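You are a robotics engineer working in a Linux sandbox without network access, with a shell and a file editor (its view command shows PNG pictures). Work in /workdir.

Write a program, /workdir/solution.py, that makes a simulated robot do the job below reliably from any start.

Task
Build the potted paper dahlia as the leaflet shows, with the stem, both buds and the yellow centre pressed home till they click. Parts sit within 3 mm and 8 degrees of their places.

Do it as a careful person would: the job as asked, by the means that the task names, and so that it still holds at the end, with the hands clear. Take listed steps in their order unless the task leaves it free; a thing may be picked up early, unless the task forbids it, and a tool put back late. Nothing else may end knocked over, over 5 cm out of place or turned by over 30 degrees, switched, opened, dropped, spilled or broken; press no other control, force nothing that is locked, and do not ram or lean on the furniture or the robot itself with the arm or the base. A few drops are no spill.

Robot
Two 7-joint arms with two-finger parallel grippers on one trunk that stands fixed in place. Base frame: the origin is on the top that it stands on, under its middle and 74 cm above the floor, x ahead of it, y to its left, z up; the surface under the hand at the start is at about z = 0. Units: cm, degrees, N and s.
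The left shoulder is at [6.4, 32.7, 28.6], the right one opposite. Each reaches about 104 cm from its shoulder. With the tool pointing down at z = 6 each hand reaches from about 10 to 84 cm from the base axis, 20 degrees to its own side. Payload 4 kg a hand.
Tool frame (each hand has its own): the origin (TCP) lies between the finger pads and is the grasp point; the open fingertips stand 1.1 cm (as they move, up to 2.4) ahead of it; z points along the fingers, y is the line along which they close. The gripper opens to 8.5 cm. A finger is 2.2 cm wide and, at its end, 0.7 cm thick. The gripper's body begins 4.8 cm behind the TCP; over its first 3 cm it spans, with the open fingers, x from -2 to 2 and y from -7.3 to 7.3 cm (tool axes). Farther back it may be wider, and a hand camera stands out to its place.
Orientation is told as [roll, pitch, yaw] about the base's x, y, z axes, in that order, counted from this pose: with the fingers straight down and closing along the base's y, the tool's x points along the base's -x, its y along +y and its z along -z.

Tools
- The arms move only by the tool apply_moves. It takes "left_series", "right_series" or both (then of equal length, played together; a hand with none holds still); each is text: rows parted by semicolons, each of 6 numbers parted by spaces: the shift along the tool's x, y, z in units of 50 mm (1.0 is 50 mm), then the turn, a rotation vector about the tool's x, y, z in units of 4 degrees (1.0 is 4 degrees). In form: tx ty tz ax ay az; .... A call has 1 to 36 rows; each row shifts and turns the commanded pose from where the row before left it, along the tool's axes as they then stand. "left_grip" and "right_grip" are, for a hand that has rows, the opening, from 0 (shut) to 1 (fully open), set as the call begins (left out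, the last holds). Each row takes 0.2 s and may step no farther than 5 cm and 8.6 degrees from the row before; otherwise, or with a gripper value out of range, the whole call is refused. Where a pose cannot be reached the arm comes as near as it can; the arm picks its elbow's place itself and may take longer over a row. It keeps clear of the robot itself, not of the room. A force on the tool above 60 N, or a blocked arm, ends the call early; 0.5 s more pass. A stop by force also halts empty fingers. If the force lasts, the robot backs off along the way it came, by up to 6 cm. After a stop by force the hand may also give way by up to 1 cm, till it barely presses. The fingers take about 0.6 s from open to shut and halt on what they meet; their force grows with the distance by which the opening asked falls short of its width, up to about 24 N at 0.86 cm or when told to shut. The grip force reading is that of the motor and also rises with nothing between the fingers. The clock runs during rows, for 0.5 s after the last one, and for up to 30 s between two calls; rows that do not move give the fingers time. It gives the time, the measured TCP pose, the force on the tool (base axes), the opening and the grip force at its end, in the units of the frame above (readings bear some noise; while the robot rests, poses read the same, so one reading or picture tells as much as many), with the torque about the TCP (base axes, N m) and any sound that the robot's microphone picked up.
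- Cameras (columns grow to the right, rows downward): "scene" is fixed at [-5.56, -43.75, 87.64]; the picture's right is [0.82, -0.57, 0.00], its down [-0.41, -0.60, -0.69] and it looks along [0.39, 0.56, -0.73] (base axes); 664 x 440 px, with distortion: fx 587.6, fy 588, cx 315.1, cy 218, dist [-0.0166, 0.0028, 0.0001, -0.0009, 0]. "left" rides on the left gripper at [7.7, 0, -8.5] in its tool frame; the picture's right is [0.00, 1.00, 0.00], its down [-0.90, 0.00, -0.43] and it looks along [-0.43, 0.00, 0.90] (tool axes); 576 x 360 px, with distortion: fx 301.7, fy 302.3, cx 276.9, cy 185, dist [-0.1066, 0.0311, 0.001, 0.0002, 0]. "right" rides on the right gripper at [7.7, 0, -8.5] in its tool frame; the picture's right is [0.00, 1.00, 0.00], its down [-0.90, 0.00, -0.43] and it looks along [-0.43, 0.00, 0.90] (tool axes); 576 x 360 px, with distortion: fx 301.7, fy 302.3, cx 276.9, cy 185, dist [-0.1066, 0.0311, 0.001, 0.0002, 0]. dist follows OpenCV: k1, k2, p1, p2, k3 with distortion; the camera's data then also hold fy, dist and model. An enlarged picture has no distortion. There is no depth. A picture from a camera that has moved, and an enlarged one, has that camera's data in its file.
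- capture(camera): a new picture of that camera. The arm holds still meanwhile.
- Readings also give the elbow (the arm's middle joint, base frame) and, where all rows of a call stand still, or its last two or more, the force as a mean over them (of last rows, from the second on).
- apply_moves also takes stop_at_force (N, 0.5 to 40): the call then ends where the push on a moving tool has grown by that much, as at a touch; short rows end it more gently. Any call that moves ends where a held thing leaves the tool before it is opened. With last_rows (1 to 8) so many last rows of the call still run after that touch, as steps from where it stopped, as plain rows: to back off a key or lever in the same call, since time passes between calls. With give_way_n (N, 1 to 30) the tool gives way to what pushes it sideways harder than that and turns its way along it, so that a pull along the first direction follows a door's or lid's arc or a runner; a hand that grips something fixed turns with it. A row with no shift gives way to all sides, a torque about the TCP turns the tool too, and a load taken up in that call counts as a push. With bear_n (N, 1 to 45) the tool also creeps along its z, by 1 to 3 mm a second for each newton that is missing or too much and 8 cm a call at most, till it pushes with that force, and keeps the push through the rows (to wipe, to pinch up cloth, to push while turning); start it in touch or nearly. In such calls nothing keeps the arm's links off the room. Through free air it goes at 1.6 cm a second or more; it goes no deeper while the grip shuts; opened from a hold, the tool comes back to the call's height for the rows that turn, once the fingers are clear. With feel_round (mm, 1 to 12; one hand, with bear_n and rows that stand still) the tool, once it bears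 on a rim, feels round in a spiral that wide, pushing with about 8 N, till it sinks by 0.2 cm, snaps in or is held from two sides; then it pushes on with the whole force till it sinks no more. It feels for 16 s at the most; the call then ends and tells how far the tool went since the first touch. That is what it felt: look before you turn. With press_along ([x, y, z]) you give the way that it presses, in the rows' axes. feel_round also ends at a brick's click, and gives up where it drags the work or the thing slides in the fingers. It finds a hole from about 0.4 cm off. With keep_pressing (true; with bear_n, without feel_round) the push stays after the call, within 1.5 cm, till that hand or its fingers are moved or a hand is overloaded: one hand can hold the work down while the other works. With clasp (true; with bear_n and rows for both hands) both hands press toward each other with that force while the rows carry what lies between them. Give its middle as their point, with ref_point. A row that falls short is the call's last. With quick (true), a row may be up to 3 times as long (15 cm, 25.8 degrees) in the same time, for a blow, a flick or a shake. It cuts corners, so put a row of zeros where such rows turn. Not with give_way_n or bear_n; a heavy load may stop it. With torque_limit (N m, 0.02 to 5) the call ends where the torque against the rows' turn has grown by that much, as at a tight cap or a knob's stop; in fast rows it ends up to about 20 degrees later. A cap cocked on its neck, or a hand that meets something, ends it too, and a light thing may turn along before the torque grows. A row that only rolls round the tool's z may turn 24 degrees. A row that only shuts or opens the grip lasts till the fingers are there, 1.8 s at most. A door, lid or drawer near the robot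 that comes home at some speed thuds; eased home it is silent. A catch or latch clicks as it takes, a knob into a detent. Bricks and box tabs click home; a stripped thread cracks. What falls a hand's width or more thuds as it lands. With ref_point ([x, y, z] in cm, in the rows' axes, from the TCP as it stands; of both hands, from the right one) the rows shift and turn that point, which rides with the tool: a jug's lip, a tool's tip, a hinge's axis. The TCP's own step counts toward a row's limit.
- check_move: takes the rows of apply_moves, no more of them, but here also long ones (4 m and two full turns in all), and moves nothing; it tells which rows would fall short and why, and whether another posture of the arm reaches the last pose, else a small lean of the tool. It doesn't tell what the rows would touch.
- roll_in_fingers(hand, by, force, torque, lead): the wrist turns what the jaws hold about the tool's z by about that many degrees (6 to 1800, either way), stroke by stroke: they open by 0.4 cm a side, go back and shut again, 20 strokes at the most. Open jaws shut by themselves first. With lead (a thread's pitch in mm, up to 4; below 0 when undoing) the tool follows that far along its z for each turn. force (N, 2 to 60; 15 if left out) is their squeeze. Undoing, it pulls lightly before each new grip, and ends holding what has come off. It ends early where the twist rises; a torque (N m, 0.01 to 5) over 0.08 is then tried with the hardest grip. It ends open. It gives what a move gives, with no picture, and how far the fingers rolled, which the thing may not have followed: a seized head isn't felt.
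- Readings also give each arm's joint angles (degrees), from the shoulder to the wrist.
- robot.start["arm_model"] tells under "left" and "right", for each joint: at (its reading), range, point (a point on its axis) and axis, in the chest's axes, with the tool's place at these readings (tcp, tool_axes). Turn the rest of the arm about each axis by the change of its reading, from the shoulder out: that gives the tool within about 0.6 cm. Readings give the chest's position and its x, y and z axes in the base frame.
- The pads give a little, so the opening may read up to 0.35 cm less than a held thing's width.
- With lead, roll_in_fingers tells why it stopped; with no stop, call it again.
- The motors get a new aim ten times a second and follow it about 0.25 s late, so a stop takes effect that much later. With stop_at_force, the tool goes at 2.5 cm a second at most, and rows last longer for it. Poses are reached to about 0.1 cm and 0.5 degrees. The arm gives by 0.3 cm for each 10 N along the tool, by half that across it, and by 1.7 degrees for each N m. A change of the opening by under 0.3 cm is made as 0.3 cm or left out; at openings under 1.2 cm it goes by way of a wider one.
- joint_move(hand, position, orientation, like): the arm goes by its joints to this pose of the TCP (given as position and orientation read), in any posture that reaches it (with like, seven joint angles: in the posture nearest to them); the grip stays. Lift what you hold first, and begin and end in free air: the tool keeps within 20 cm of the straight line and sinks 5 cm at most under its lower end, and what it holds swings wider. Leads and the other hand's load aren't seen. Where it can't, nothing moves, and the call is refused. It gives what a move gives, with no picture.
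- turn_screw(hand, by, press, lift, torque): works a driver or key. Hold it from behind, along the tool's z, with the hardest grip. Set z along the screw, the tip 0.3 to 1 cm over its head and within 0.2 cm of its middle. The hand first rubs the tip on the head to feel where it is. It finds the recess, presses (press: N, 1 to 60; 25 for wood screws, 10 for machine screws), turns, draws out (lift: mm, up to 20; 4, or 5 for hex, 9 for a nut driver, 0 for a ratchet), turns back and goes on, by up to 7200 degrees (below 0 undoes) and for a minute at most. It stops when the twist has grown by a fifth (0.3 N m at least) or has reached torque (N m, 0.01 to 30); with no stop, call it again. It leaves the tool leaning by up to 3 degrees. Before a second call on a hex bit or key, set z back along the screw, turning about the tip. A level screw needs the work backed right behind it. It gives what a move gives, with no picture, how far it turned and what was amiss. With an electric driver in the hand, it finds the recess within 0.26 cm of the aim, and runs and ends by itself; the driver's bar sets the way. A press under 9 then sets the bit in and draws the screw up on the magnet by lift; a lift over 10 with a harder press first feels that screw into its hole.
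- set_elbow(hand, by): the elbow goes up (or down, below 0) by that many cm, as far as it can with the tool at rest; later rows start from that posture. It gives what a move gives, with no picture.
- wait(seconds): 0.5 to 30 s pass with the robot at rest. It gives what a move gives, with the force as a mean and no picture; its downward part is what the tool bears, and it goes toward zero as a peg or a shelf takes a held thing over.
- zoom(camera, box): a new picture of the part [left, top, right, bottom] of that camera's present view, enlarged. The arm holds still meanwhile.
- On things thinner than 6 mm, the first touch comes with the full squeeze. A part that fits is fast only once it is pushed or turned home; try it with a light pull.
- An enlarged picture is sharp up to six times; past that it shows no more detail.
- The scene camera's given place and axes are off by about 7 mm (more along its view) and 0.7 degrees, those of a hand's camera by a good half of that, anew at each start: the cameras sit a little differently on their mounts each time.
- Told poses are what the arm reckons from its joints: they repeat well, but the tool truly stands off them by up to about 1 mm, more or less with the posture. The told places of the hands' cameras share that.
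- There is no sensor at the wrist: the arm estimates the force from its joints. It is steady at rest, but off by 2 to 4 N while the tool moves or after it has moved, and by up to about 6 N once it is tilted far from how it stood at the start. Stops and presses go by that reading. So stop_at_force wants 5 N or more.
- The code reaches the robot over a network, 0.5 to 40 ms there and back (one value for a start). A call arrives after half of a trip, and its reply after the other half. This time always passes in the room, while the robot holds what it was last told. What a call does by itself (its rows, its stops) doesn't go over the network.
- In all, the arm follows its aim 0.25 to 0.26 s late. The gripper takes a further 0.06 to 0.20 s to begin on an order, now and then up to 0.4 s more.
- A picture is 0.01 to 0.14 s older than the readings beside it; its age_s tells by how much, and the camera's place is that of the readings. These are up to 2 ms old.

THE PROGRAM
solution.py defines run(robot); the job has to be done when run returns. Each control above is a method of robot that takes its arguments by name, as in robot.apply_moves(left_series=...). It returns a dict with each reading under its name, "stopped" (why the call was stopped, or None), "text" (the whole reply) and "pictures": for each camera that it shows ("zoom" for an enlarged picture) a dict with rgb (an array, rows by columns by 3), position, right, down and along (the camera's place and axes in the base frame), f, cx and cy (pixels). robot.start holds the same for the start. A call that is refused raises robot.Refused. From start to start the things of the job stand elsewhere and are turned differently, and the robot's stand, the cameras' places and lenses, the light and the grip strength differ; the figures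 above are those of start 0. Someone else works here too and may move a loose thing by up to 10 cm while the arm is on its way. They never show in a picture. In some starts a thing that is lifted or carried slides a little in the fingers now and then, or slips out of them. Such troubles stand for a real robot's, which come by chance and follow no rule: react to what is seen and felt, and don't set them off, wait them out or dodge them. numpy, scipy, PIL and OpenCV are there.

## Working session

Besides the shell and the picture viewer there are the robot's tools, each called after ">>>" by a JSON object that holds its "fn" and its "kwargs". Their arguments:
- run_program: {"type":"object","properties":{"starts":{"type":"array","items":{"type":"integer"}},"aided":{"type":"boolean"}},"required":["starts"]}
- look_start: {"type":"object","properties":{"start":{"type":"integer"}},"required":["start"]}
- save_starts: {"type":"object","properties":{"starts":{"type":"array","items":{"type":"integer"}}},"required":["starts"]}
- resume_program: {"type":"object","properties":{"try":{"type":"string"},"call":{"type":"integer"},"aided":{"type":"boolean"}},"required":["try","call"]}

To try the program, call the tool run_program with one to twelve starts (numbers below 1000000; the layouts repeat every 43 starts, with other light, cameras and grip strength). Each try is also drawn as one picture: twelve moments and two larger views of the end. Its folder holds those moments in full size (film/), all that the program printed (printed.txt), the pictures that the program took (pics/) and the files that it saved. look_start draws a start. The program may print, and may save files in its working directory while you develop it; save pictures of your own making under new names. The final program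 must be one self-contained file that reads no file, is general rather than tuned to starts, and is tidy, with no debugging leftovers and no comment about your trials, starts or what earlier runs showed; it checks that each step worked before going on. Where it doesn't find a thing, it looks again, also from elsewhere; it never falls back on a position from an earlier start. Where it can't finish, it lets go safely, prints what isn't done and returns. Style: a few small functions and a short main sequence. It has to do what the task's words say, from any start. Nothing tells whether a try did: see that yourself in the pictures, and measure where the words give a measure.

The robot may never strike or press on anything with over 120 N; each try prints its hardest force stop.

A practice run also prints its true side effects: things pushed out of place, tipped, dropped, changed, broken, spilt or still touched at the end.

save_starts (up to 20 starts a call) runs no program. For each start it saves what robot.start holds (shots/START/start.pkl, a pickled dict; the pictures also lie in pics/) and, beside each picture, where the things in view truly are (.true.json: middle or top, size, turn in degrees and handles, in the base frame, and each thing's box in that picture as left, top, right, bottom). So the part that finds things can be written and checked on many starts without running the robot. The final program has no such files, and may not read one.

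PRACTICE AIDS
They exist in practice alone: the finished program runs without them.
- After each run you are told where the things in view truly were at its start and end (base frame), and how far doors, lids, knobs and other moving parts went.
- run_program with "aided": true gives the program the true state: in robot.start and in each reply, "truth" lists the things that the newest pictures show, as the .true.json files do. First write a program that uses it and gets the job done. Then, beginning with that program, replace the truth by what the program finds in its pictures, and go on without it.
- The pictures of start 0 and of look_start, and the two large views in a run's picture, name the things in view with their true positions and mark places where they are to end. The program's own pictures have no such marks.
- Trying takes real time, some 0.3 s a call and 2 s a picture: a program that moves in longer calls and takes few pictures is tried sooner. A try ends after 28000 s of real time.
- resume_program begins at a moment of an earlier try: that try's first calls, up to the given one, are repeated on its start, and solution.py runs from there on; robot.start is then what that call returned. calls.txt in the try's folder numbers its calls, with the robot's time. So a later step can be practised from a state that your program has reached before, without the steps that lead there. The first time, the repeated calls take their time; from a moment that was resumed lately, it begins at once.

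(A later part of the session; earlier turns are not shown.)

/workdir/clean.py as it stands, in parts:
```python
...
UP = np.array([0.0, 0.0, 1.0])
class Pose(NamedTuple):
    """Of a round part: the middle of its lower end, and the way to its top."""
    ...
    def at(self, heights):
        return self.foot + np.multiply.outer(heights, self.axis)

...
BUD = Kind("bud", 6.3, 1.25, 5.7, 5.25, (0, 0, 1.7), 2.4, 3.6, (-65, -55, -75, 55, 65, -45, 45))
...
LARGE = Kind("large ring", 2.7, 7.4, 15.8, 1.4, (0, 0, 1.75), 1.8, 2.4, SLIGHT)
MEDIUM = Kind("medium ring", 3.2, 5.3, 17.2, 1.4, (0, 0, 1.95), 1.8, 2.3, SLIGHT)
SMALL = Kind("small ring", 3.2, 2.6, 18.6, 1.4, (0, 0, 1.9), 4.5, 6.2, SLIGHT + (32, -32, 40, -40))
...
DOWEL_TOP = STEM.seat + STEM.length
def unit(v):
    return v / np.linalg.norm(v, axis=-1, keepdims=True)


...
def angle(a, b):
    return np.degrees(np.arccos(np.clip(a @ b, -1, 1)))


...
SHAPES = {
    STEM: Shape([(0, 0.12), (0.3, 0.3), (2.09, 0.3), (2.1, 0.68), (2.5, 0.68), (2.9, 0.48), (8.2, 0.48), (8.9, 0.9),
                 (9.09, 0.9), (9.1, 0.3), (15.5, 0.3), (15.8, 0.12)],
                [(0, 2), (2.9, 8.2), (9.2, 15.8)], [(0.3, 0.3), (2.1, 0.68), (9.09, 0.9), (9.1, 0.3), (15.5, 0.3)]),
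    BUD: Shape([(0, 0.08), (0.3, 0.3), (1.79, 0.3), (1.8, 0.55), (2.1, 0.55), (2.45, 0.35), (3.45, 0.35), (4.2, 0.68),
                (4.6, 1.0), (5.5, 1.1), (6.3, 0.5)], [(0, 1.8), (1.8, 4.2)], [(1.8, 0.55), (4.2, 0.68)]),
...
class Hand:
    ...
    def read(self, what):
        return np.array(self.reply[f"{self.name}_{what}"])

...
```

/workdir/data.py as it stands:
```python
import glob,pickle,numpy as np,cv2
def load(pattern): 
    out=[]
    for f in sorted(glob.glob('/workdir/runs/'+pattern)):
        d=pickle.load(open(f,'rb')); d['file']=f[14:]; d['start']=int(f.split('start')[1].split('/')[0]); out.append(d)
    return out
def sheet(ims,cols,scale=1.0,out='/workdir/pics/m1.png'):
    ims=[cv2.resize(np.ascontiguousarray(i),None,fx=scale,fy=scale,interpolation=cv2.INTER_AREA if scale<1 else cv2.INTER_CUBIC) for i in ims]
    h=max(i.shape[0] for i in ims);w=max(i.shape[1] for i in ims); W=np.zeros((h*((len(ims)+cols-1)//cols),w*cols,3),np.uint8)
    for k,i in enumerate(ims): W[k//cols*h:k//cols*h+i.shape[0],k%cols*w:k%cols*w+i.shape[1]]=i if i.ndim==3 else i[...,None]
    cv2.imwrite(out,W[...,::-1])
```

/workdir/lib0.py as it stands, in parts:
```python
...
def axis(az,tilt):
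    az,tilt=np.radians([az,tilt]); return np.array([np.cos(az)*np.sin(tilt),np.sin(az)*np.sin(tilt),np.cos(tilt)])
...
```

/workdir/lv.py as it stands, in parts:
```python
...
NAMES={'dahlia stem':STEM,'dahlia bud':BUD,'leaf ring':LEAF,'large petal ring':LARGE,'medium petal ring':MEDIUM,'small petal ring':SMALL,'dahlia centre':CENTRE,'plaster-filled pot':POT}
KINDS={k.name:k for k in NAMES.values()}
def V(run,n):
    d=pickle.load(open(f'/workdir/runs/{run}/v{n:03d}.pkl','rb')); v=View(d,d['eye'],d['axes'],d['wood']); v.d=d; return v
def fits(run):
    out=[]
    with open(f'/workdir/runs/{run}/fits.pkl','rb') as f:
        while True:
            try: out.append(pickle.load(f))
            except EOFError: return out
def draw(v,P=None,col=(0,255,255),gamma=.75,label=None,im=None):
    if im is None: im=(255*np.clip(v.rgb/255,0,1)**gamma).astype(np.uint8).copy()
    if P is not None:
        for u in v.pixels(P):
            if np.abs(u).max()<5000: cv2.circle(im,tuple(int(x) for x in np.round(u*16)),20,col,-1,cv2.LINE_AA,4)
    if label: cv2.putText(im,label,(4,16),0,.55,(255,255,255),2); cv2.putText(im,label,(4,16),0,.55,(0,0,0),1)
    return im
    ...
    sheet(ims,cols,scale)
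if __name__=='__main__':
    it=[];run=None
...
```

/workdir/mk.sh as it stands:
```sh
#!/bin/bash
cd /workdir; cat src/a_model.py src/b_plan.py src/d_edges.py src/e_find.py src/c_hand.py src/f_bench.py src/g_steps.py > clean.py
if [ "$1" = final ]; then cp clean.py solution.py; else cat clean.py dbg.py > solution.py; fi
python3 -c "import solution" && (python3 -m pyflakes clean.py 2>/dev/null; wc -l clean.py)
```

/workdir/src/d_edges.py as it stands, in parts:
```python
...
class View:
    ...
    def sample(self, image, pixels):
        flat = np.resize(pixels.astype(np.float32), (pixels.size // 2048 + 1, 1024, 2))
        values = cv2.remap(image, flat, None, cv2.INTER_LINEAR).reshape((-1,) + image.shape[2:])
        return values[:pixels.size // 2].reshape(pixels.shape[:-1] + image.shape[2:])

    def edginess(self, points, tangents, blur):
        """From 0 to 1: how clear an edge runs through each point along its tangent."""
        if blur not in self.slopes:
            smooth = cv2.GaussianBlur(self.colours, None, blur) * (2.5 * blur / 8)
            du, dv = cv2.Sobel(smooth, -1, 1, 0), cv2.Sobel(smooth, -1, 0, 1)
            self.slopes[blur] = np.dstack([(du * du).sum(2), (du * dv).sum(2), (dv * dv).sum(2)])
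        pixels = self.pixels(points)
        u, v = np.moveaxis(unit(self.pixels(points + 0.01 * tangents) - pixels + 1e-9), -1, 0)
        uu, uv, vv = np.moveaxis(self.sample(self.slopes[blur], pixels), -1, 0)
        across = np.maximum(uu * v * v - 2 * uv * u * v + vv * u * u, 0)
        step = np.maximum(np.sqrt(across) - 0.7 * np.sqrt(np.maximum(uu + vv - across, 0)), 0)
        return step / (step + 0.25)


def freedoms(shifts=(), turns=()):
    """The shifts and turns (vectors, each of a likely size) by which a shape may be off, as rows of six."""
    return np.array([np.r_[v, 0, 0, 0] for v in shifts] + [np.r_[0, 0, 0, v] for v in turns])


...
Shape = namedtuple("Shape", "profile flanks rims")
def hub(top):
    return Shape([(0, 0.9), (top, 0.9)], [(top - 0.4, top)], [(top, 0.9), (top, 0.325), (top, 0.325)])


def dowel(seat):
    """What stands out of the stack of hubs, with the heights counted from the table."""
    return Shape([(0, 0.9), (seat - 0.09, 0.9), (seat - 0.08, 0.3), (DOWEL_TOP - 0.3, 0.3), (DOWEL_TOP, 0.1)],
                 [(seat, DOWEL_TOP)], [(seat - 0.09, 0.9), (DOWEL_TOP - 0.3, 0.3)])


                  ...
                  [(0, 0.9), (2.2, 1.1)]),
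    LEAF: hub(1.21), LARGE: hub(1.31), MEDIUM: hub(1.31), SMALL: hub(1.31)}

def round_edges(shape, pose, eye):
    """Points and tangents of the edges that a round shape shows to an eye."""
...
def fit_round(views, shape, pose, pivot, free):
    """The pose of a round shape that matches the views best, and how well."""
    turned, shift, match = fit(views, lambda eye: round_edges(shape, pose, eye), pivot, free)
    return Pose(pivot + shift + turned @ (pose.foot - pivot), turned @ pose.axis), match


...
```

>>> {"fn": "resume_program", "kwargs": {"try": "023_start1", "call": 37}}

```text
start 1: the program ran to its end; ended at 120 s after 39 calls; force stops 0; side effects: dahlia bud0 broken; picture: runs/024_start1/film.png
truly, at the start (base frame, cm): plaster-filled pot middle [28.8, -5.4, 3.8], turned 57.0 degrees; leaf ring middle [47.4, 39.8, 0.7], turned 97.0 degrees; large petal ring middle [22.1, -36.5, 1.3], turned -95.0 degrees; medium petal ring middle [39.2, 18.2, 1.6], turned -6.0 degrees; small petal ring middle [15.4, 6.8, 1.6], turned 116.0 degrees; dahlia stem middle [42.5, -25.0, 8.6], turned -90.0 degrees; dahlia bud middle [53.7, -1.4, 0.8], turned 102.0 degrees; dahlia bud middle [50.9, -19.2, 0.8], turned 9.0 degrees; dahlia centre middle [46.8, -2.3, 1.0], turned 64.0 degrees; leaflet middle [67.4, 4.4, 13.3], turned -92.0 degrees; dye tub middle [72.0, -41.5, 2.7], turned -115.0 degrees; plaster tub middle [73.0, -53.0, 4.0], turned -90.0 degrees; drilled block middle [42.5, -25.0, 1.4], turned -90.0 degrees; dye tub middle [74.0, -36.0, 2.7], turned -80.0 degrees; dye tub middle [67.0, -63.0, 2.7], turned -70.0 degrees; dye tub middle [75.0, -61.5, 2.7], turned -85.0 degrees
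truly, at the end (base frame, cm): plaster-filled pot middle [28.8, -5.4, 3.8], turned 57.0 degrees; leaf ring middle [47.4, 39.8, 0.7], turned 97.0 degrees; large petal ring middle [22.1, -36.5, 1.3], turned -95.0 degrees; medium petal ring middle [39.2, 18.2, 1.6], turned -6.0 degrees; small petal ring middle [15.4, 6.8, 1.6], turned 116.0 degrees; dahlia stem middle [42.5, -25.0, 8.6], turned -90.0 degrees; dahlia bud middle [53.6, -1.3, 0.8], turned 105.0 degrees; dahlia bud middle [50.9, -19.2, 0.8], turned 9.0 degrees; dahlia centre middle [46.8, -2.3, 1.0], turned 64.0 degrees; leaflet middle [67.4, 4.4, 13.3], turned -92.0 degrees; drilled block middle [42.5, -25.0, 1.4], turned -90.0 degrees; dye tub middle [74.0, -36.0, 2.7], turned -80.0 degrees; dye tub middle [72.0, -41.5, 2.7], turned -115.0 degrees
2.6 gap 2.64 2.64 force 0.0 0.0 None None
2.5 gap 2.56 2.56 force 0.1 0.0 None None
2.4 gap 2.48 2.48 force 0.5 0.1 None None
2.3 gap 2.44 2.44 force 3.2 3.0 None None
time_s: 77.6
left_position: [22.0, 57.99, 40.01]
left_orientation: [-0.2, -0.2, 90.2]
left_wrist_force: [2.3, -0.6, 0.6]
left_mean force: [2.41, -0.54, 0.67]
left_moment: [0.19, 0.22, 0.05]
left_finger_gap: 8.52
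left_finger_force: 0.0
left_joint angles: [-53.1, -2.7, 4.3, 92.1, 0.2, 90.4, 147.2]
left_elbow: [4.42, 31.8, 70.61]
right_position: [55.6, -2.48, 2.82]
right_orientation: [9.8, -0.2, -21.0]
right_wrist_force: [1.7, 2.9, 1.0]
right_mean force: [1.66, 2.86, 1.11]
right_moment: [-0.19, 0.13, 0.01]
right_finger_gap: 2.44
right_finger_force: 3.2
right_joint angles: [26.2, 49.9, -3.5, 85.8, -5.9, 37.0, 135.3]
right_elbow: [35.11, -19.3, 55.71]
right joints allow a turn about the tool's z of: [350.0, -90.0]
chest position: [-0.02, -0.01, 28.58]
chest axes: [[1.0, 0.0, 0.0], [0.0, 1.0, 0.0], [0.0, 0.0, 1.0]]
2.2 gap 2.44 2.44 force 5.4 4.8 None None
2.1 gap 2.44 2.44 force 10.3 10.6 None None
2.0 gap 2.4 2.4 force 14.0 13.4 None None
1.9 gap 2.4 2.4 force 17.4 18.0 None None
1.8 gap 2.36 2.36 force 18.2 18.9 None None
1.6 gap 2.24 2.24 force 26.6 26.2 None None
1.4 gap 2.2 2.2 force 28.2 28.7 crack None
1.0 gap 2.16 2.16 force 29.5 29.6 None None
0 gap 2.12 2.12 force 30.4 30.9 None None
```

>>> {"fn": "resume_program", "kwargs": {"try": "023_start1", "call": 288}}

```text
start 1: the program ran to its end; ended at 665 s after 39 calls; force stops 0; side effects: dahlia bud0 broken; dahlia bud1 broken; dahlia small broken; picture: runs/025_start1/film.png
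truly, at the start (base frame, cm): plaster-filled pot middle [28.8, -5.4, 3.8], turned 57.0 degrees; leaf ring middle [47.4, 39.8, 0.7], turned 97.0 degrees; large petal ring middle [22.1, -36.5, 1.3], turned -95.0 degrees; medium petal ring middle [39.2, 18.2, 1.6], turned -6.0 degrees; small petal ring middle [15.4, 6.8, 1.6], turned 116.0 degrees; dahlia stem middle [42.5, -25.0, 8.6], turned -90.0 degrees; dahlia bud middle [53.7, -1.4, 0.8], turned 102.0 degrees; dahlia bud middle [50.9, -19.2, 0.8], turned 9.0 degrees; dahlia centre middle [46.8, -2.3, 1.0], turned 64.0 degrees; leaflet middle [67.4, 4.4, 13.3], turned -92.0 degrees; dye tub middle [72.0, -41.5, 2.7], turned -115.0 degrees; plaster tub middle [73.0, -53.0, 4.0], turned -90.0 degrees; drilled block middle [42.5, -25.0, 1.4], turned -90.0 degrees; dye tub middle [74.0, -36.0, 2.7], turned -80.0 degrees; dye tub middle [67.0, -63.0, 2.7], turned -70.0 degrees; dye tub middle [75.0, -61.5, 2.7], turned -85.0 degrees
truly, at the end (base frame, cm): plaster-filled pot middle [28.7, -5.3, 3.8], turned 51.0 degrees; leaf ring middle [28.6, -4.9, 15.2], turned 113.0 degrees; large petal ring middle [24.0, -19.1, 1.3], turned -113.0 degrees; medium petal ring middle [28.6, -5.2, 17.4], turned 109.0 degrees; small petal ring middle [15.4, 6.9, 1.6], turned 114.0 degrees; dahlia stem middle [28.7, -5.3, 13.3], turned -142.0 degrees; dahlia bud middle [25.4, -8.3, 8.3], turned 149.0 degrees; dahlia centre middle [46.4, 2.8, 1.0], turned 58.0 degrees; drilled block middle [42.5, -25.0, 1.4], turned -90.0 degrees
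2.6 gap 4.52 4.52 force 25.6 24.7 None None
2.5 gap 4.4 4.4 force 26.2 26.4 None None
2.4 gap 4.2 4.12 force 30.2 30.6 None None
2.3 gap 4.08 4.08 force 31.4 30.8 None None
time_s: 623.8
left_position: [22.04, 58.04, 39.99]
left_orientation: [-0.2, -0.1, 90.1]
left_wrist_force: [1.8, 1.6, 0.1]
left_mean force: [1.74, 1.59, 0.17]
left_moment: [-0.08, 0.23, 0.01]
left_finger_gap: 2.28
left_finger_force: 0.0
left_joint angles: [-53.8, -2.6, 3.7, 92.0, 0.0, 90.4, 147.4]
left_elbow: [4.49, 31.79, 70.6]
right_position: [15.42, 6.8, 3.16]
right_orientation: [0.2, 0.0, -149.8]
right_wrist_force: [0.0, 0.0, 3.6]
right_mean force: [-0.28, 0.11, 3.04]
right_moment: [0.06, -0.02, -0.01]
right_finger_gap: 4.08
right_finger_force: 31.4
right_joint angles: [75.7, 38.1, -1.2, 113.3, 1.8, 28.7, -48.0]
right_elbow: [12.89, -7.99, 61.7]
right joints allow a turn about the tool's z of: [170.0, -280.0]
chest position: [-0.02, -0.01, 28.58]
chest axes: [[1.0, 0.0, 0.0], [0.0, 1.0, 0.0], [0.0, 0.0, 1.0]]
2.2 gap 4.08 4.08 force 30.7 30.9 None None
2.1 gap 4.08 4.08 force 30.7 30.6 None None
2.0 gap 4.08 4.08 force 30.7 30.2 None None
1.9 gap 4.08 4.08 force 30.3 31.2 None None
1.8 gap 4.08 4.08 force 30.9 30.7 None None
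1.6 gap 4.08 4.08 force 30.7 31.0 None None
1.4 gap 4.08 4.08 force 31.4 30.6 None None
1.0 gap 4.08 4.08 force 30.3 30.8 None None
0 gap 4.08 4.08 force 30.7 30.3 None None
```

```bash
cd /workdir && cat > t1.py <<'E'
from lv import *
ims=[]
for run,n in [('023_start0',37),('023_start0',42),('023_start1',60),('023_start0',35)]:
    v=V(run,n); im=draw(v,gamma=.6)[30:290,140:420]; ims.append(im)
sheet(ims,2,2.3)
E
python3 t1.py
```

```text
(no output)
```

View /workdir/pics/m1.png

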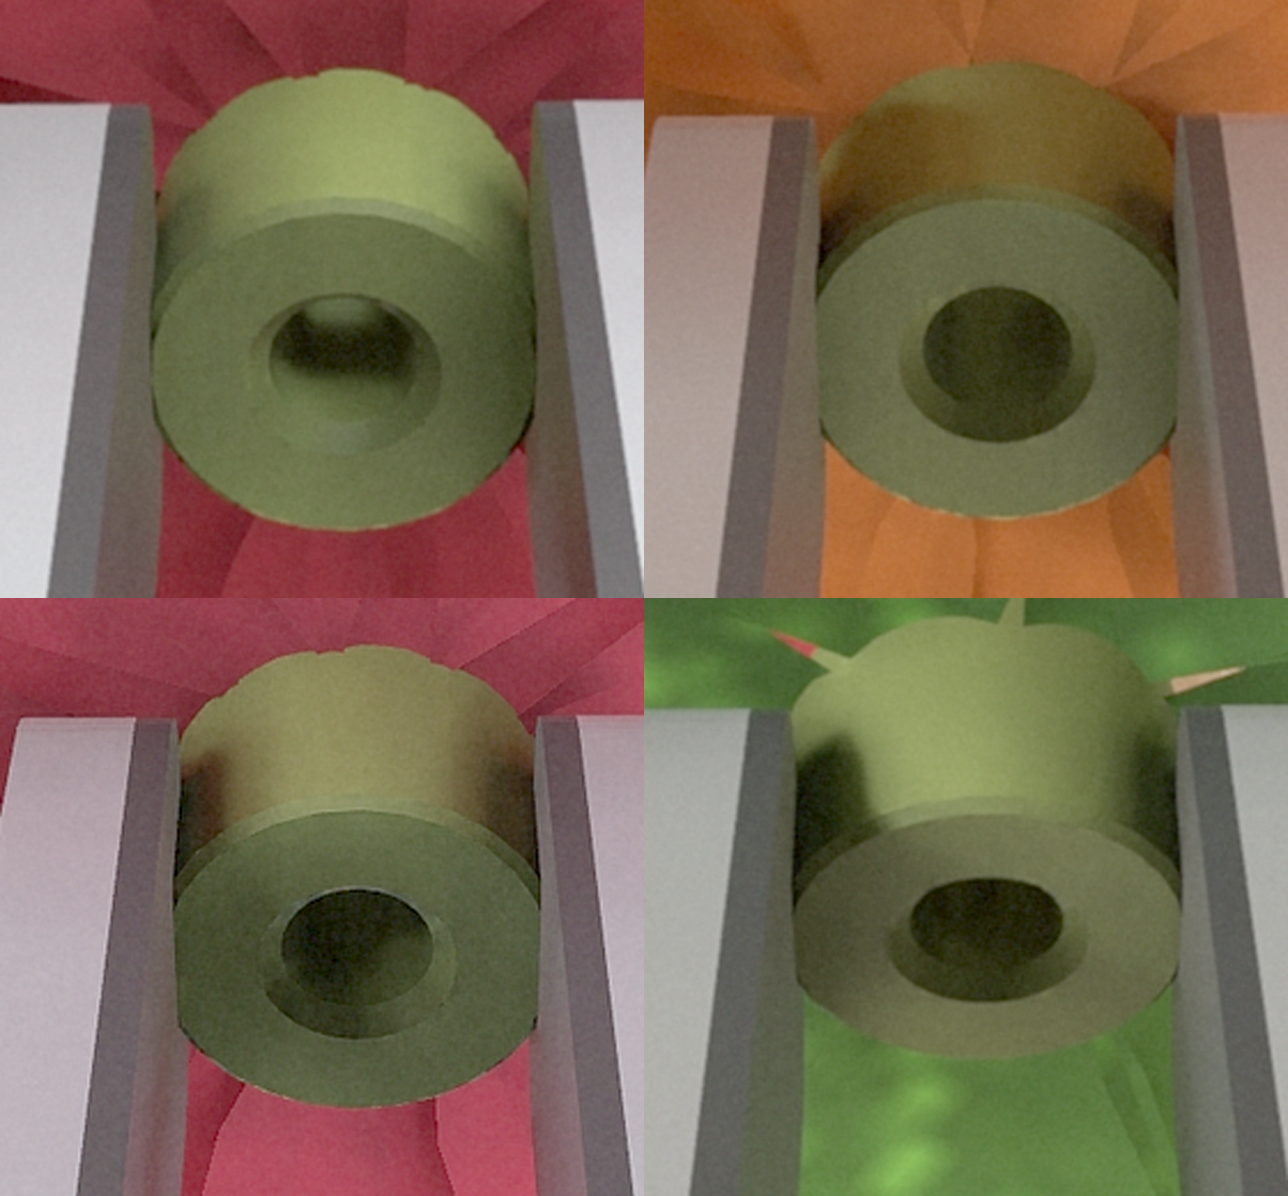

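```bash
cd /workdir && python3 lv.py 023_start0 20 21 26 25 30 33 34 023_start1 32 36 66 67 76
```

```text
(no output)
```

View /workdir/pics/m1.png

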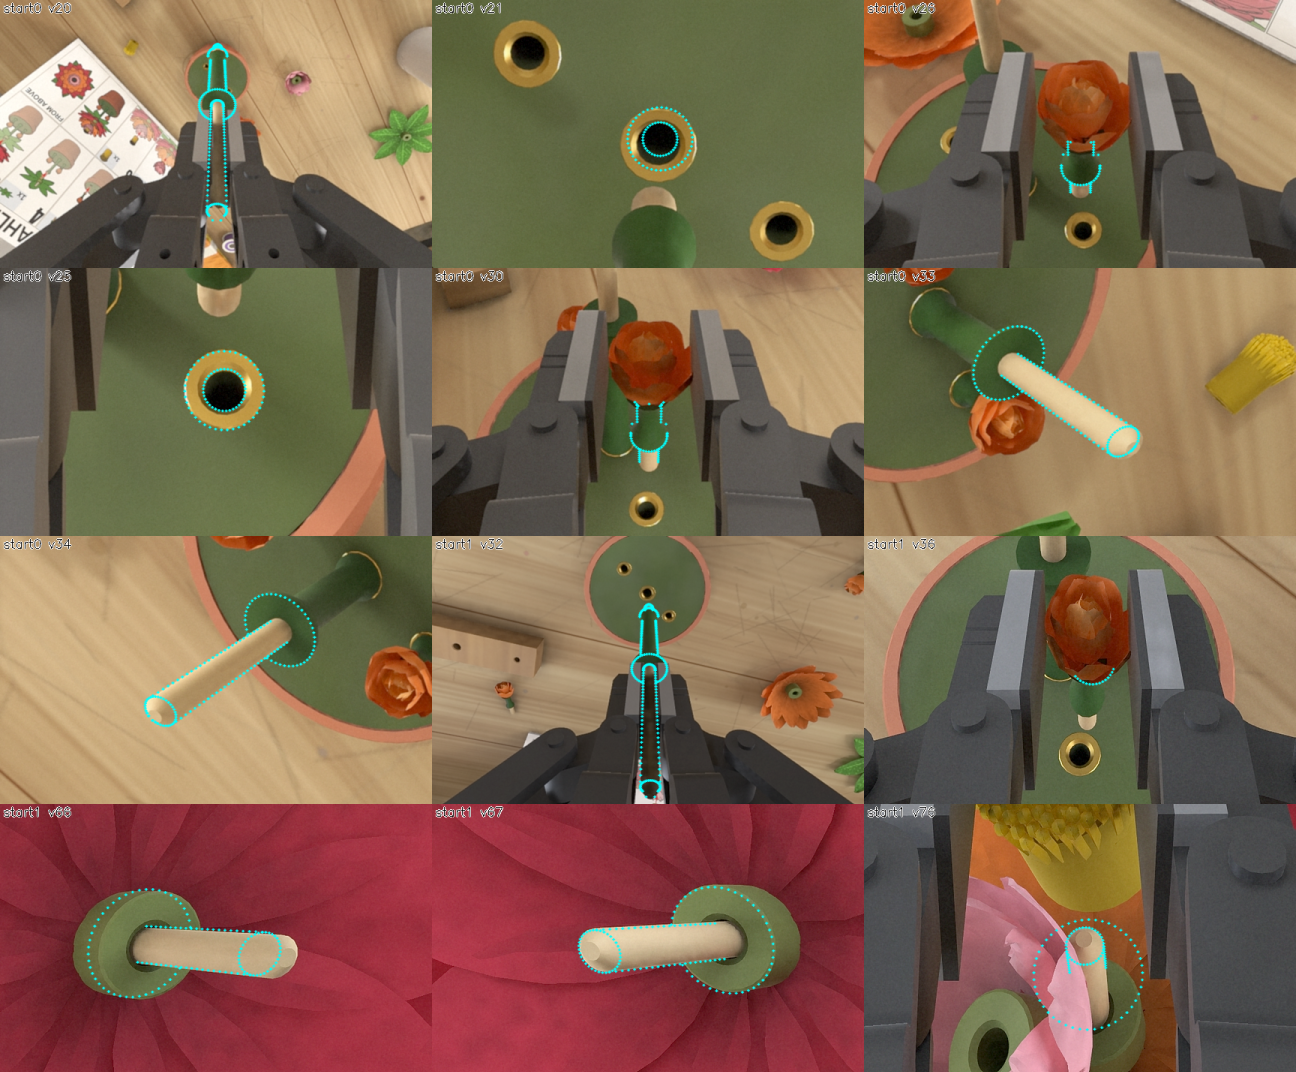

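```bash
cd /workdir && python3 - <<'E'
import re
s=open('src/d_edges.py').read()
old=s[s.index("        if blur not in self.slopes:"):s.index("def freedoms")]
new='''        if blur not in self.slopes:
            smooth = cv2.GaussianBlur(self.colours, None, blur) * (2.5 * blur / 8)
            du, dv = cv2.Sobel(smooth, -1, 1, 0), cv2.Sobel(smooth, -1, 0, 1)
            peak = cv2.dilate(np.sqrt((du * du + dv * dv).sum(2)), np.ones((5, 5)))
            self.slopes[blur] = np.dstack([(du * du).sum(2), (du * dv).sum(2), (dv * dv).sum(2), peak])
        pixels = self.pixels(points)
        u, v = np.moveaxis(unit(self.pixels(points + 0.01 * tangents) - pixels + 1e-9), -1, 0)
        uu, uv, vv, peak = np.moveaxis(self.sample(self.slopes[blur], pixels), -1, 0)
        across = np.maximum(uu * v * v - 2 * uv * u * v + vv * u * u, 0)
        step = np.maximum(np.sqrt(across) - 0.7 * np.sqrt(np.maximum(uu + vv - across, 0)), 0)
        return step / (peak + 0.2)


'''
s=s.replace(old,new)
s=s.replace("return Shape([(0, 0.9), (top, 0.9)], [(top - 0.4, top)], [(top, 0.9), (top, 0.325), (top, 0.325)])",
"return Shape([(0, 0.9), (top - 0.11, 0.9)], [], [(0.25, 0.9), (top, 0.85), (top, 0.425), (top - 0.1, 0.325)])")
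s=s.replace("LEAF: hub(1.21), LARGE: hub(1.31), MEDIUM: hub(1.31), SMALL: hub(1.31)","LEAF: hub(1.3), LARGE: hub(1.4), MEDIUM: hub(1.4), SMALL: hub(1.4)")
s=s.replace("""[(0, 0.9), (seat - 0.09, 0.9), (seat - 0.08, 0.3), (DOWEL_TOP - 0.3, 0.3), (DOWEL_TOP, 0.1)],
                 [(seat, DOWEL_TOP)], [(seat - 0.09, 0.9), (DOWEL_TOP - 0.3, 0.3)])""","""[(0, 0.85), (seat - 0.01, 0.85), (seat, 0.3), (DOWEL_TOP - 0.2, 0.3), (DOWEL_TOP, 0.15)],
                 [(seat, DOWEL_TOP)], [(seat, 0.85), (DOWEL_TOP - 0.2, 0.3), (DOWEL_TOP, 0.15)])""")
open('src/d_edges.py','w').write(s)
E
./mk.sh; cat > t2.py <<'E'
from lv import *
np.set_printoptions(precision=2,suppress=True)
ims=[]
for run in sys.argv[1:]:
  for f in fits(run):
    if f['ctx'][-1]=='sight_seat' and len(f['views'])==2:
        vs=[V(run,n) for n in f['views']]; k=KINDS[vs[0].d['load'][0]]
        free=freedoms([.35*X,.35*Y,.3*UP],[.6*X,.6*Y])
        p,q=fit_round(vs,dowel(k.seat),Pose(*f['guess']),f['pivot'],free)
        t=[t for t in vs[0].d['truth'] if t['name']=='dahlia stem'][0]
        print(run,f['views'],k.name,f'q {q:.2f}','err',p.at(21.2)-t['centre']-7.9*UP,'tilt',p.axis[:2]*57)
        ims+=[draw(v,round_edges(dowel(k.seat),p,v.eye)[0]) for v in vs]
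sheet(ims[:4]+ims[-4:],2,1)
E
python3 t2.py 023_start0 023_start1
```

```text
987 clean.py
023_start0 [33, 34] leaf ring q 0.31 err [0.01 0.05 0.05] tilt [ 0.02 -0.27]
023_start0 [38, 39] large ring q 0.27 err [ 0.11 -0.04  0.04] tilt [-0.24  0.05]
023_start1 [43, 44] leaf ring q 0.22 err [0.05 0.05 0.15] tilt [-0.17 -0.35]
023_start1 [46, 47] leaf ring q 0.26 err [ 0.08 -0.15 -0.29] tilt [-0.18 -0.06]
023_start1 [49, 50] leaf ring q 0.28 err [ 0.06 -0.08 -0.03] tilt [-0.16 -0.1 ]
023_start1 [56, 57] leaf ring q 0.27 err [ 0.04  0.17 -0.07] tilt [-0.23 -0.1 ]
023_start1 [61, 62] large ring q 0.35 err [ 0.06  0.2  -0.13] tilt [-0.21  0.02]
023_start1 [66, 67] medium ring q 0.30 err [0.06 0.03 0.09] tilt [-0.25  0.28]
023_start1 [71, 72] small ring q 0.35 err [ 0.02 -0.02  0.09] tilt [-0.17  0.33]
```

View /workdir/pics/m1.png

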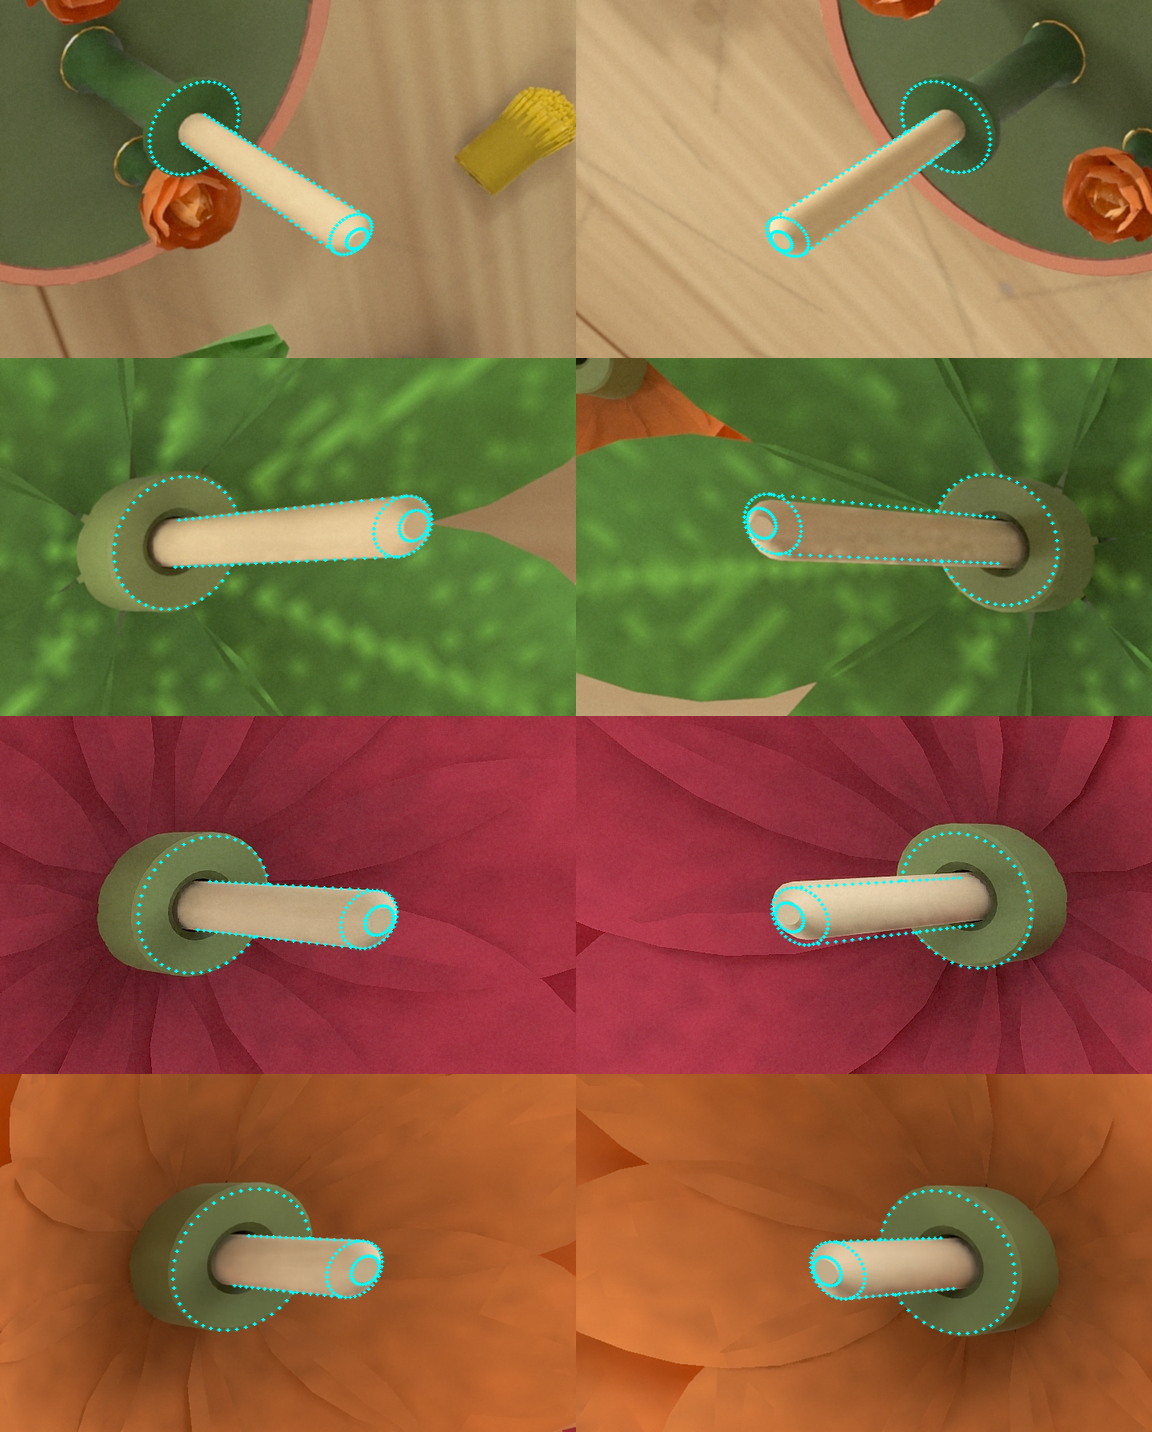

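```bash
cd /workdir && cat > t3.py <<'E'
from lv import *
np.set_printoptions(precision=2,suppress=True)
ims=[]
want=sys.argv[1].split(',')
for run in sys.argv[2:]:
  for f in fits(run):
    if f['ctx'][-1]=='check_grip':
        v=V(run,f['views'][0]); k=KINDS[v.d['load'][0]]
        if not any(w in k.name for w in want): continue
        P,A=v.d['pose']; g=Pose(*f['guess'])
        out=[]
        for rep in range(2):
            free=freedoms(A.T*[[.2],[.04],[.2]],A.T*[[.7],[3],[.7]])
            p,q=fit_round([v],SHAPES[k],g,f['pivot'],free)
            t=min([t for t in v.d['truth'] if NAMES.get(t['name']) is k],key=lambda t:np.linalg.norm(t['centre']-p.foot))
            out.append(f"q {q:.2f} at {(p.at(k.hold)-P)@A} err {(p.at(k.length/2)-t['centre'])@A} tilt {angle(p.axis,UP):.1f}")
        print(run[4:],f['views'],k.name[:5],*out,'true',t['tilt'])
        ims.append(draw(v,round_edges(SHAPES[k],p,v.eye)[0],label=str(f['views'])))
sheet(ims[:12],3,.75)
E
python3 t3.py ring 023_start0 023_start1
```

```text
start0 [32] leaf  q 0.40 at [0.07 0.01 1.89] err [-0.22 -0.26  0.04] tilt 0.3 q 0.40 at [0.07 0.01 1.89] err [-0.22 -0.26  0.04] tilt 0.2 true 1
start0 [35] leaf  q 0.43 at [0.03 0.   1.98] err [-0.25 -0.22  0.07] tilt 3.6 q 0.43 at [0.03 0.   1.98] err [-0.25 -0.22  0.07] tilt 3.6 true 3
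start0 [37] large q 0.38 at [-0.06  0.    1.75] err [ 0.06 -0.11 -0.11] tilt 0.6 q 0.38 at [-0.06  0.    1.75] err [ 0.06 -0.11 -0.12] tilt 0.6 true 0
start0 [40] large q 0.45 at [-0.09  0.    1.75] err [ 0.04 -0.19 -0.02] tilt 5.9 q 0.45 at [-0.09  0.    1.75] err [ 0.04 -0.19 -0.02] tilt 5.9 true 7
start0 [42] mediu q 0.41 at [-0.08  0.01  1.98] err [ 0.07 -0.16 -0.07] tilt 0.7 q 0.41 at [-0.08  0.01  1.98] err [ 0.07 -0.16 -0.07] tilt 0.7 true 1
start1 [42] leaf  q 0.36 at [0.02 0.01 1.55] err [ 0.16  0.38 -0.15] tilt 0.2 q 0.36 at [0.02 0.01 1.55] err [ 0.16  0.38 -0.15] tilt 0.2 true 1
start1 [45] leaf  q 0.35 at [-0.04  0.01  1.62] err [ 0.12  0.34 -0.02] tilt 4.7 q 0.35 at [-0.04  0.01  1.62] err [ 0.12  0.34 -0.02] tilt 4.7 true 5
start1 [48] leaf  q 0.34 at [-0.05  0.01  1.63] err [ 0.15  0.43 -0.1 ] tilt 6.2 q 0.34 at [-0.05  0.01  1.64] err [ 0.15  0.43 -0.09] tilt 6.2 true 7
start1 [51] leaf  q 0.33 at [-0.05  0.    1.64] err [ 0.11  0.31 -0.09] tilt 7.7 q 0.33 at [-0.05  0.    1.63] err [ 0.11  0.31 -0.09] tilt 7.7 true 8
start1 [55] leaf  q 0.33 at [0.08 0.01 1.54] err [ 0.26  0.39 -0.21] tilt 0.6 q 0.33 at [0.08 0.01 1.54] err [ 0.26  0.39 -0.21] tilt 0.6 true 0
start1 [58] leaf  q 0.33 at [0.09 0.01 1.5 ] err [ 0.24  0.31 -0.24] tilt 1.5 q 0.33 at [0.09 0.01 1.5 ] err [ 0.24  0.31 -0.24] tilt 1.5 true 1
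start1 [60] large q 0.40 at [ 0.04 -0.    1.78] err [ 0.09  0.01 -0.02] tilt 1.9 q 0.40 at [ 0.04 -0.    1.78] err [ 0.09  0.01 -0.01] tilt 1.9 true 2
start1 [63] large q 0.39 at [ 0.04 -0.    1.77] err [ 0.11 -0.01 -0.02] tilt 1.2 q 0.39 at [ 0.04 -0.    1.77] err [ 0.11 -0.01 -0.02] tilt 1.2 true 2
start1 [65] mediu q 0.38 at [-0.    0.    1.95] err [ 0.02  0.15 -0.03] tilt 1.4 q 0.38 at [-0.    0.    1.95] err [ 0.02  0.15 -0.03] tilt 1.4 true 0
start1 [68] mediu q 0.34 at [-0.01  0.    1.96] err [ 0.08  0.04 -0.07] tilt 2.1 q 0.34 at [-0.01  0.    1.96] err [ 0.08  0.04 -0.07] tilt 2.1 true 3
start1 [70] small q 0.34 at [-0.37  0.01  2.36] err [-0.4  -0.02  0.53] tilt 3.0 q 0.34 at [-0.38  0.01  2.36] err [-0.41 -0.02  0.53] tilt 3.1 true 0
start1 [73] small q 0.34 at [-0.5   0.01  2.54] err [-0.49  0.01  0.78] tilt 2.6 q 0.34 at [-0.5   0.01  2.54] err [-0.49  0.01  0.78] tilt 2.6 true 2
```

```bash
cd /workdir && cat > t1.py <<'E'
from lv import *
ims=[]
for run,n in [('023_start1',69),('023_start1',70),('023_start1',73)]:
    v=V(run,n); P,A=v.d['pose']; t=[t for t in v.d['truth'] if 'small' in t['name']][0]; print(t,P)
    g=Pose(np.array(t['centre'])-1.6*UP,UP)
    p,q=fit_round([v],SHAPES[SMALL],g,g.at(1.4),freedoms([.15*X,.15*Y,.01*UP],[X,Y])); print(p.foot-g.foot,q)
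    ims.append(draw(v,gamma=.6)[30:290,140:420]); ims.append(draw(v,round_edges(SHAPES[SMALL],p,v.eye)[0],gamma=.6)[30:290,140:420])
sheet(ims[::2]+ims[1::2],3,1.6)
E
python3 t1.py
```

```text
{'name': 'small petal ring', 'centre': [15.4, 6.8, 1.6], 'size': [5.1, 5.0, 3.2], 'yaw': 116.0, 'tilt': 0, 'foot_top_z': [0.0, 3.2]} [15.57  6.72 13.17]
[-0.04732607 -0.01822919  0.00172819] 0.42484682134644813
{'name': 'small petal ring', 'centre': [15.6, 6.7, 37.4], 'size': [5.1, 5.0, 3.2], 'yaw': 116.0, 'tilt': 0, 'foot_top_z': [35.8, 39.0]} [15.55  6.71 39.03]
[-0.05275974  0.03647371 -0.00062876] 0.26197666017587296
{'name': 'small petal ring', 'centre': [29.1, -5.1, 26.2], 'size': [5.1, 5.0, 3.2], 'yaw': 87.0, 'tilt': 2, 'foot_top_z': [24.5, 27.9]} [29.03 -5.11 27.76]
[ 0.09095215  0.03119125 -0.00081586] 0.23414933068619656
```

View /workdir/pics/m1.png

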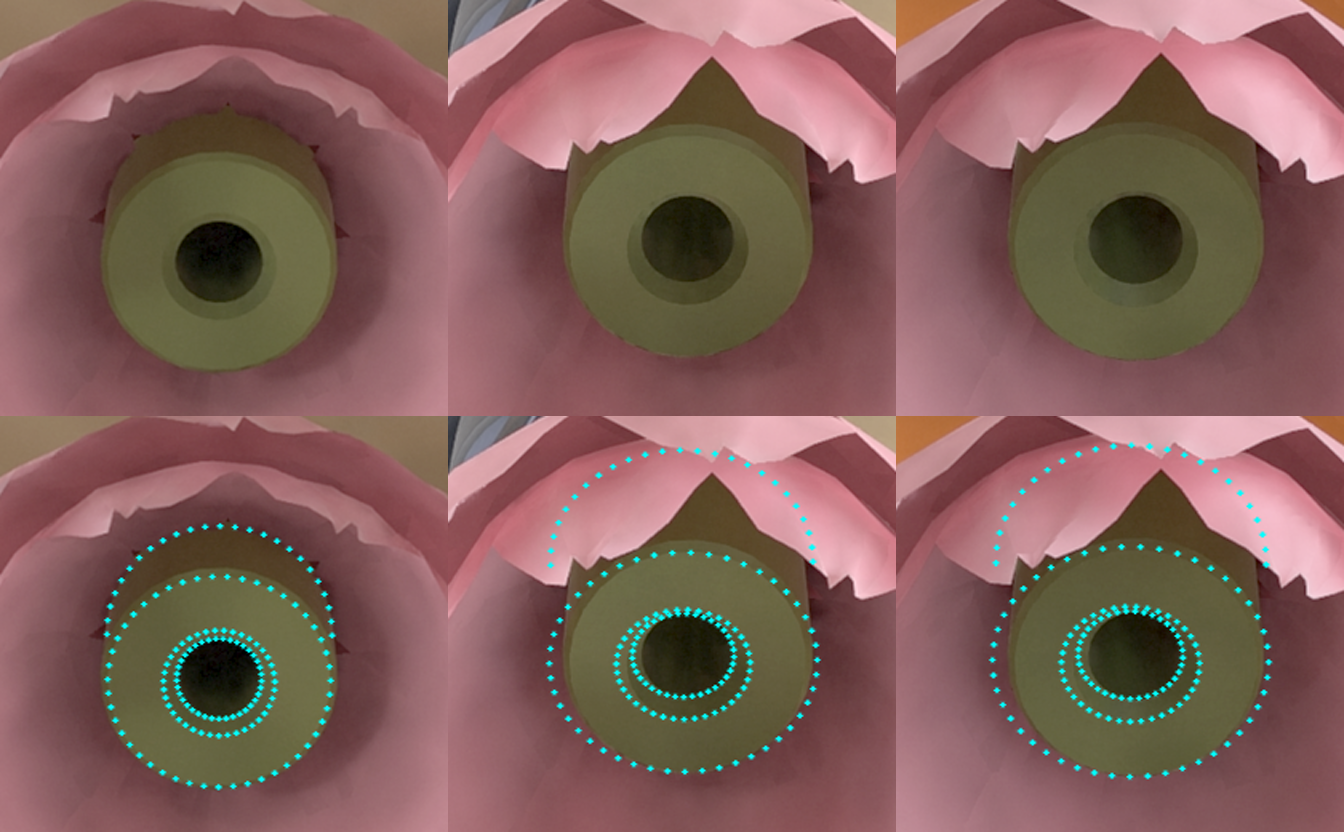

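```bash
cd /workdir && cat > t4.py <<'E'
"""rectified side view: s along x, r along y, 160 px per cm"""
from lv import *
def rect(v,p,L,R=1.4,k=170):
    c=p.at(L/2); side=unit(np.cross(p.axis,c-v.eye))
    s=np.arange(-.3,L+.3,1/k); r=np.arange(-R,R,1/k)
    P=p.foot+s[None,:,None]*p.axis+r[:,None,None]*side
    U=v.pixels(P).astype(np.float32); im=cv2.remap(draw(v,gamma=.6),U,None,cv2.INTER_CUBIC)
    for t in np.arange(0,L+.01,.5): x=int((t+.3)*k); cv2.line(im,(x,0),(x,14),(0,0,0),1); cv2.putText(im,f'{t:g}',(x-8,28),0,.45,(0,0,0),1)
    return im,lambda Q:np.c_[((Q-p.foot)@p.axis+.3)*k,((Q-p.foot)@side+R)*k],side
if __name__=='__main__':
  ims=[]
  for run,n,k in [('023_start0',23,BUD),('023_start0',27,BUD),('023_start1',21,BUD)]:
    v=V(run,n); f=[f for f in fits(run) if n in f['views']][0]
    p,q=fit_round([v],SHAPES[k],Pose(*f['pose']),f['pivot'],freedoms([.1*X,.1*Y,.03*UP],[2*UP]))
    im,m,side=rect(v,p,k.length); print(q,angle(p.axis,unit(p.at(3)-v.eye)))
    for s,r in SHAPES[k].profile:
        for g in(1,-1): cv2.circle(im,tuple(m((p.at(s)+g*r*side)[None])[0].astype(int).tolist()),3,(0,255,255),-1)
    ims.append(im)
  sheet(ims,1,1)
E
python3 t4.py
```

```text
0.4735531045970284 138.01922017895546
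0.5148970453730339 128.59939986000074
0.4541930866653987 87.02743822105089
```

View /workdir/pics/m1.png

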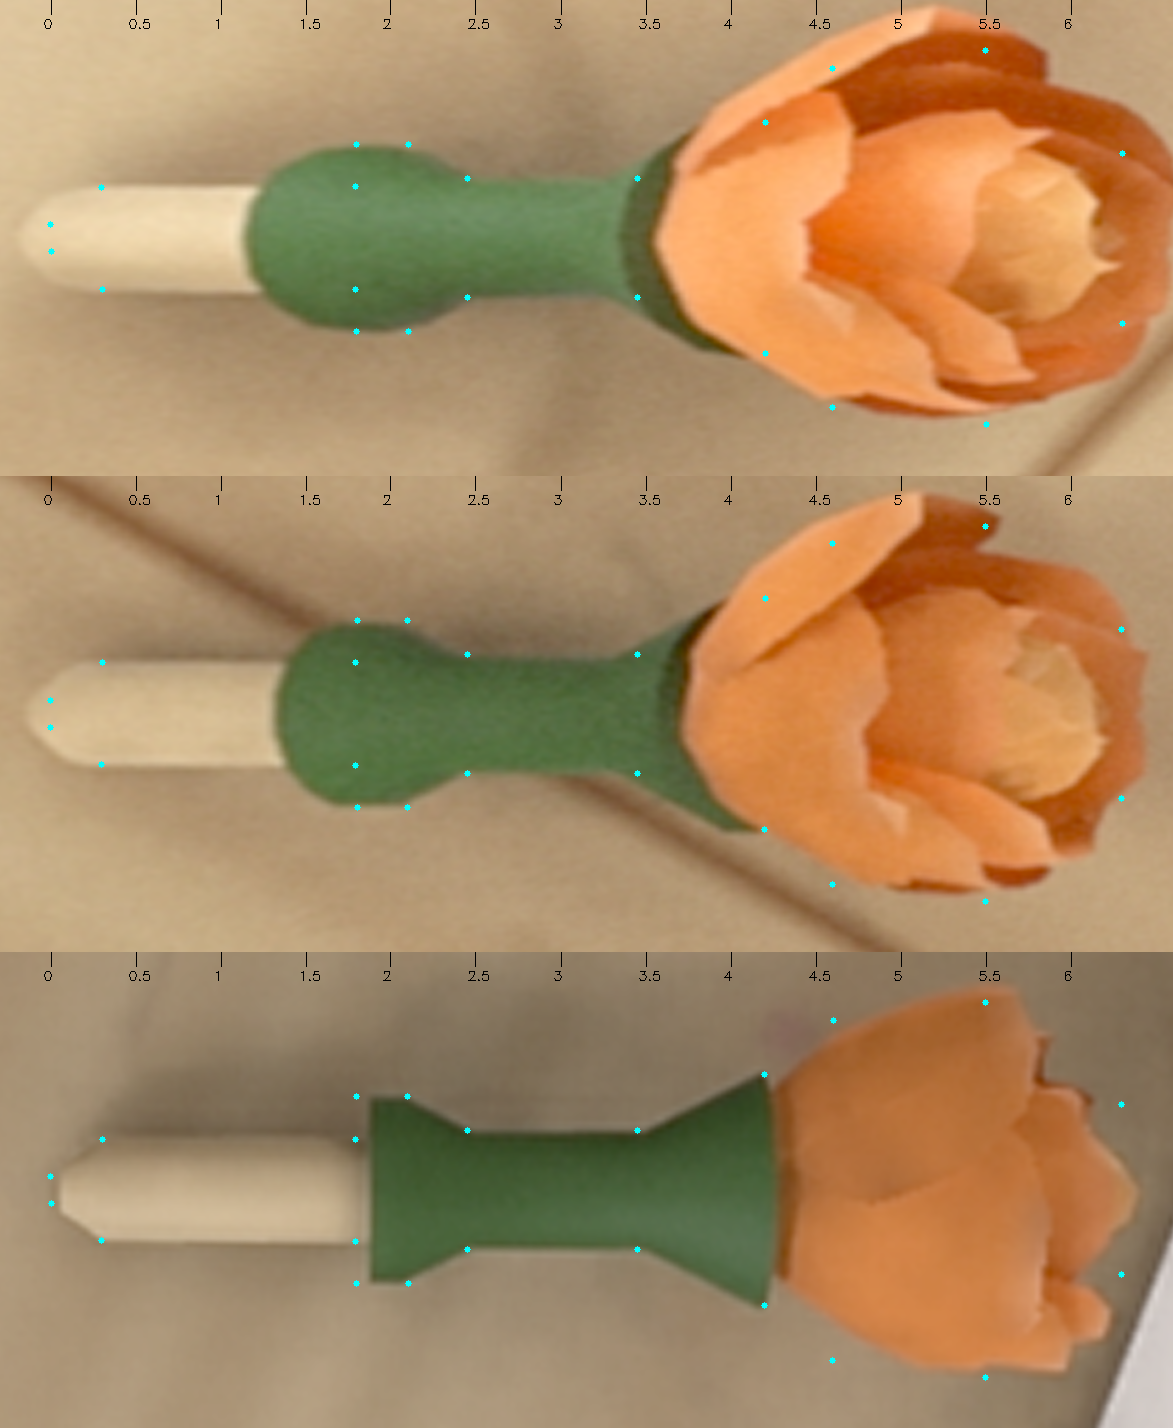

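```bash
cd /workdir && cat > t1.py <<'E'
from t4 import *
ims=[]
for run,n,k in [('023_start1',25,CENTRE),('023_start1',74,CENTRE),('023_start0',9,CENTRE),('023_start1',26,CENTRE)]:
    v=V(run,n); f=max([f for f in fits(run) if n in f['views']],key=lambda f:f['match'])
    p,q=fit_round([v],SHAPES[k],Pose(*f['pose']),f['pivot'],freedoms([.1*X,.1*Y,.03*UP],[2*UP]))
    im,m,side=rect(v,p,k.length+.5); print(q,angle(p.axis,unit(p.at(1)-v.eye)))
    for u in round_edges(SHAPES[k],p,v.eye)[0]:
        d=u-v.eye; nrm=np.cross(p.axis,side); u=v.eye+d*((p.foot-v.eye)@nrm)/(d@nrm)
        cv2.circle(im,tuple(m(u[None])[0].astype(int).tolist()),2,(0,255,255),-1)
    ims.append(im)
sheet(ims,2,1)
E
python3 t1.py; cp pics/m1.png pics/m2.png; cat > t1.py <<'E'
from t4 import *
ims=[]
for run,n,k in [('023_start0',19,STEM),('023_start1',29,STEM),('023_start1',19,STEM),('023_start1',30,STEM),('023_start0',22,STEM)]:
    v=V(run,n); f=max([f for f in fits(run) if n in f['views']],key=lambda f:f['match'])
    p,q=fit_round([v],SHAPES[k],Pose(*f['pose']),f['pivot'],freedoms([.1*X,.1*Y,.03*UP],[.2*X,.2*Y]))
    im,m,side=rect(v,p,k.length+2,k=70); print(q,angle(p.axis,unit(p.at(1)-v.eye)))
    for u in round_edges(SHAPES[k],p,v.eye)[0]:
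        d=u-v.eye; nrm=np.cross(p.axis,side); u=v.eye+d*((p.foot-v.eye)@nrm)/(d@nrm)
        cv2.circle(im,tuple(m(u[None])[0].astype(int).tolist()),1,(0,255,255),-1)
    ims.append(im)
sheet(ims,1,1)
E
python3 t1.py
```

```text
0.45845377837168305 125.12338058343978
0.4505633356313953 126.566608697777
0.4306243755674559 75.49703760174782
0.4795256807403154 146.19168493138733
0.5133586545215986 165.82196983713038
0.5116525337567829 165.75100455753392
0.41825658182090975 151.84522114597908
0.3532873373990704 158.6031160793379
0.3091359980408162 160.79876588178197
```

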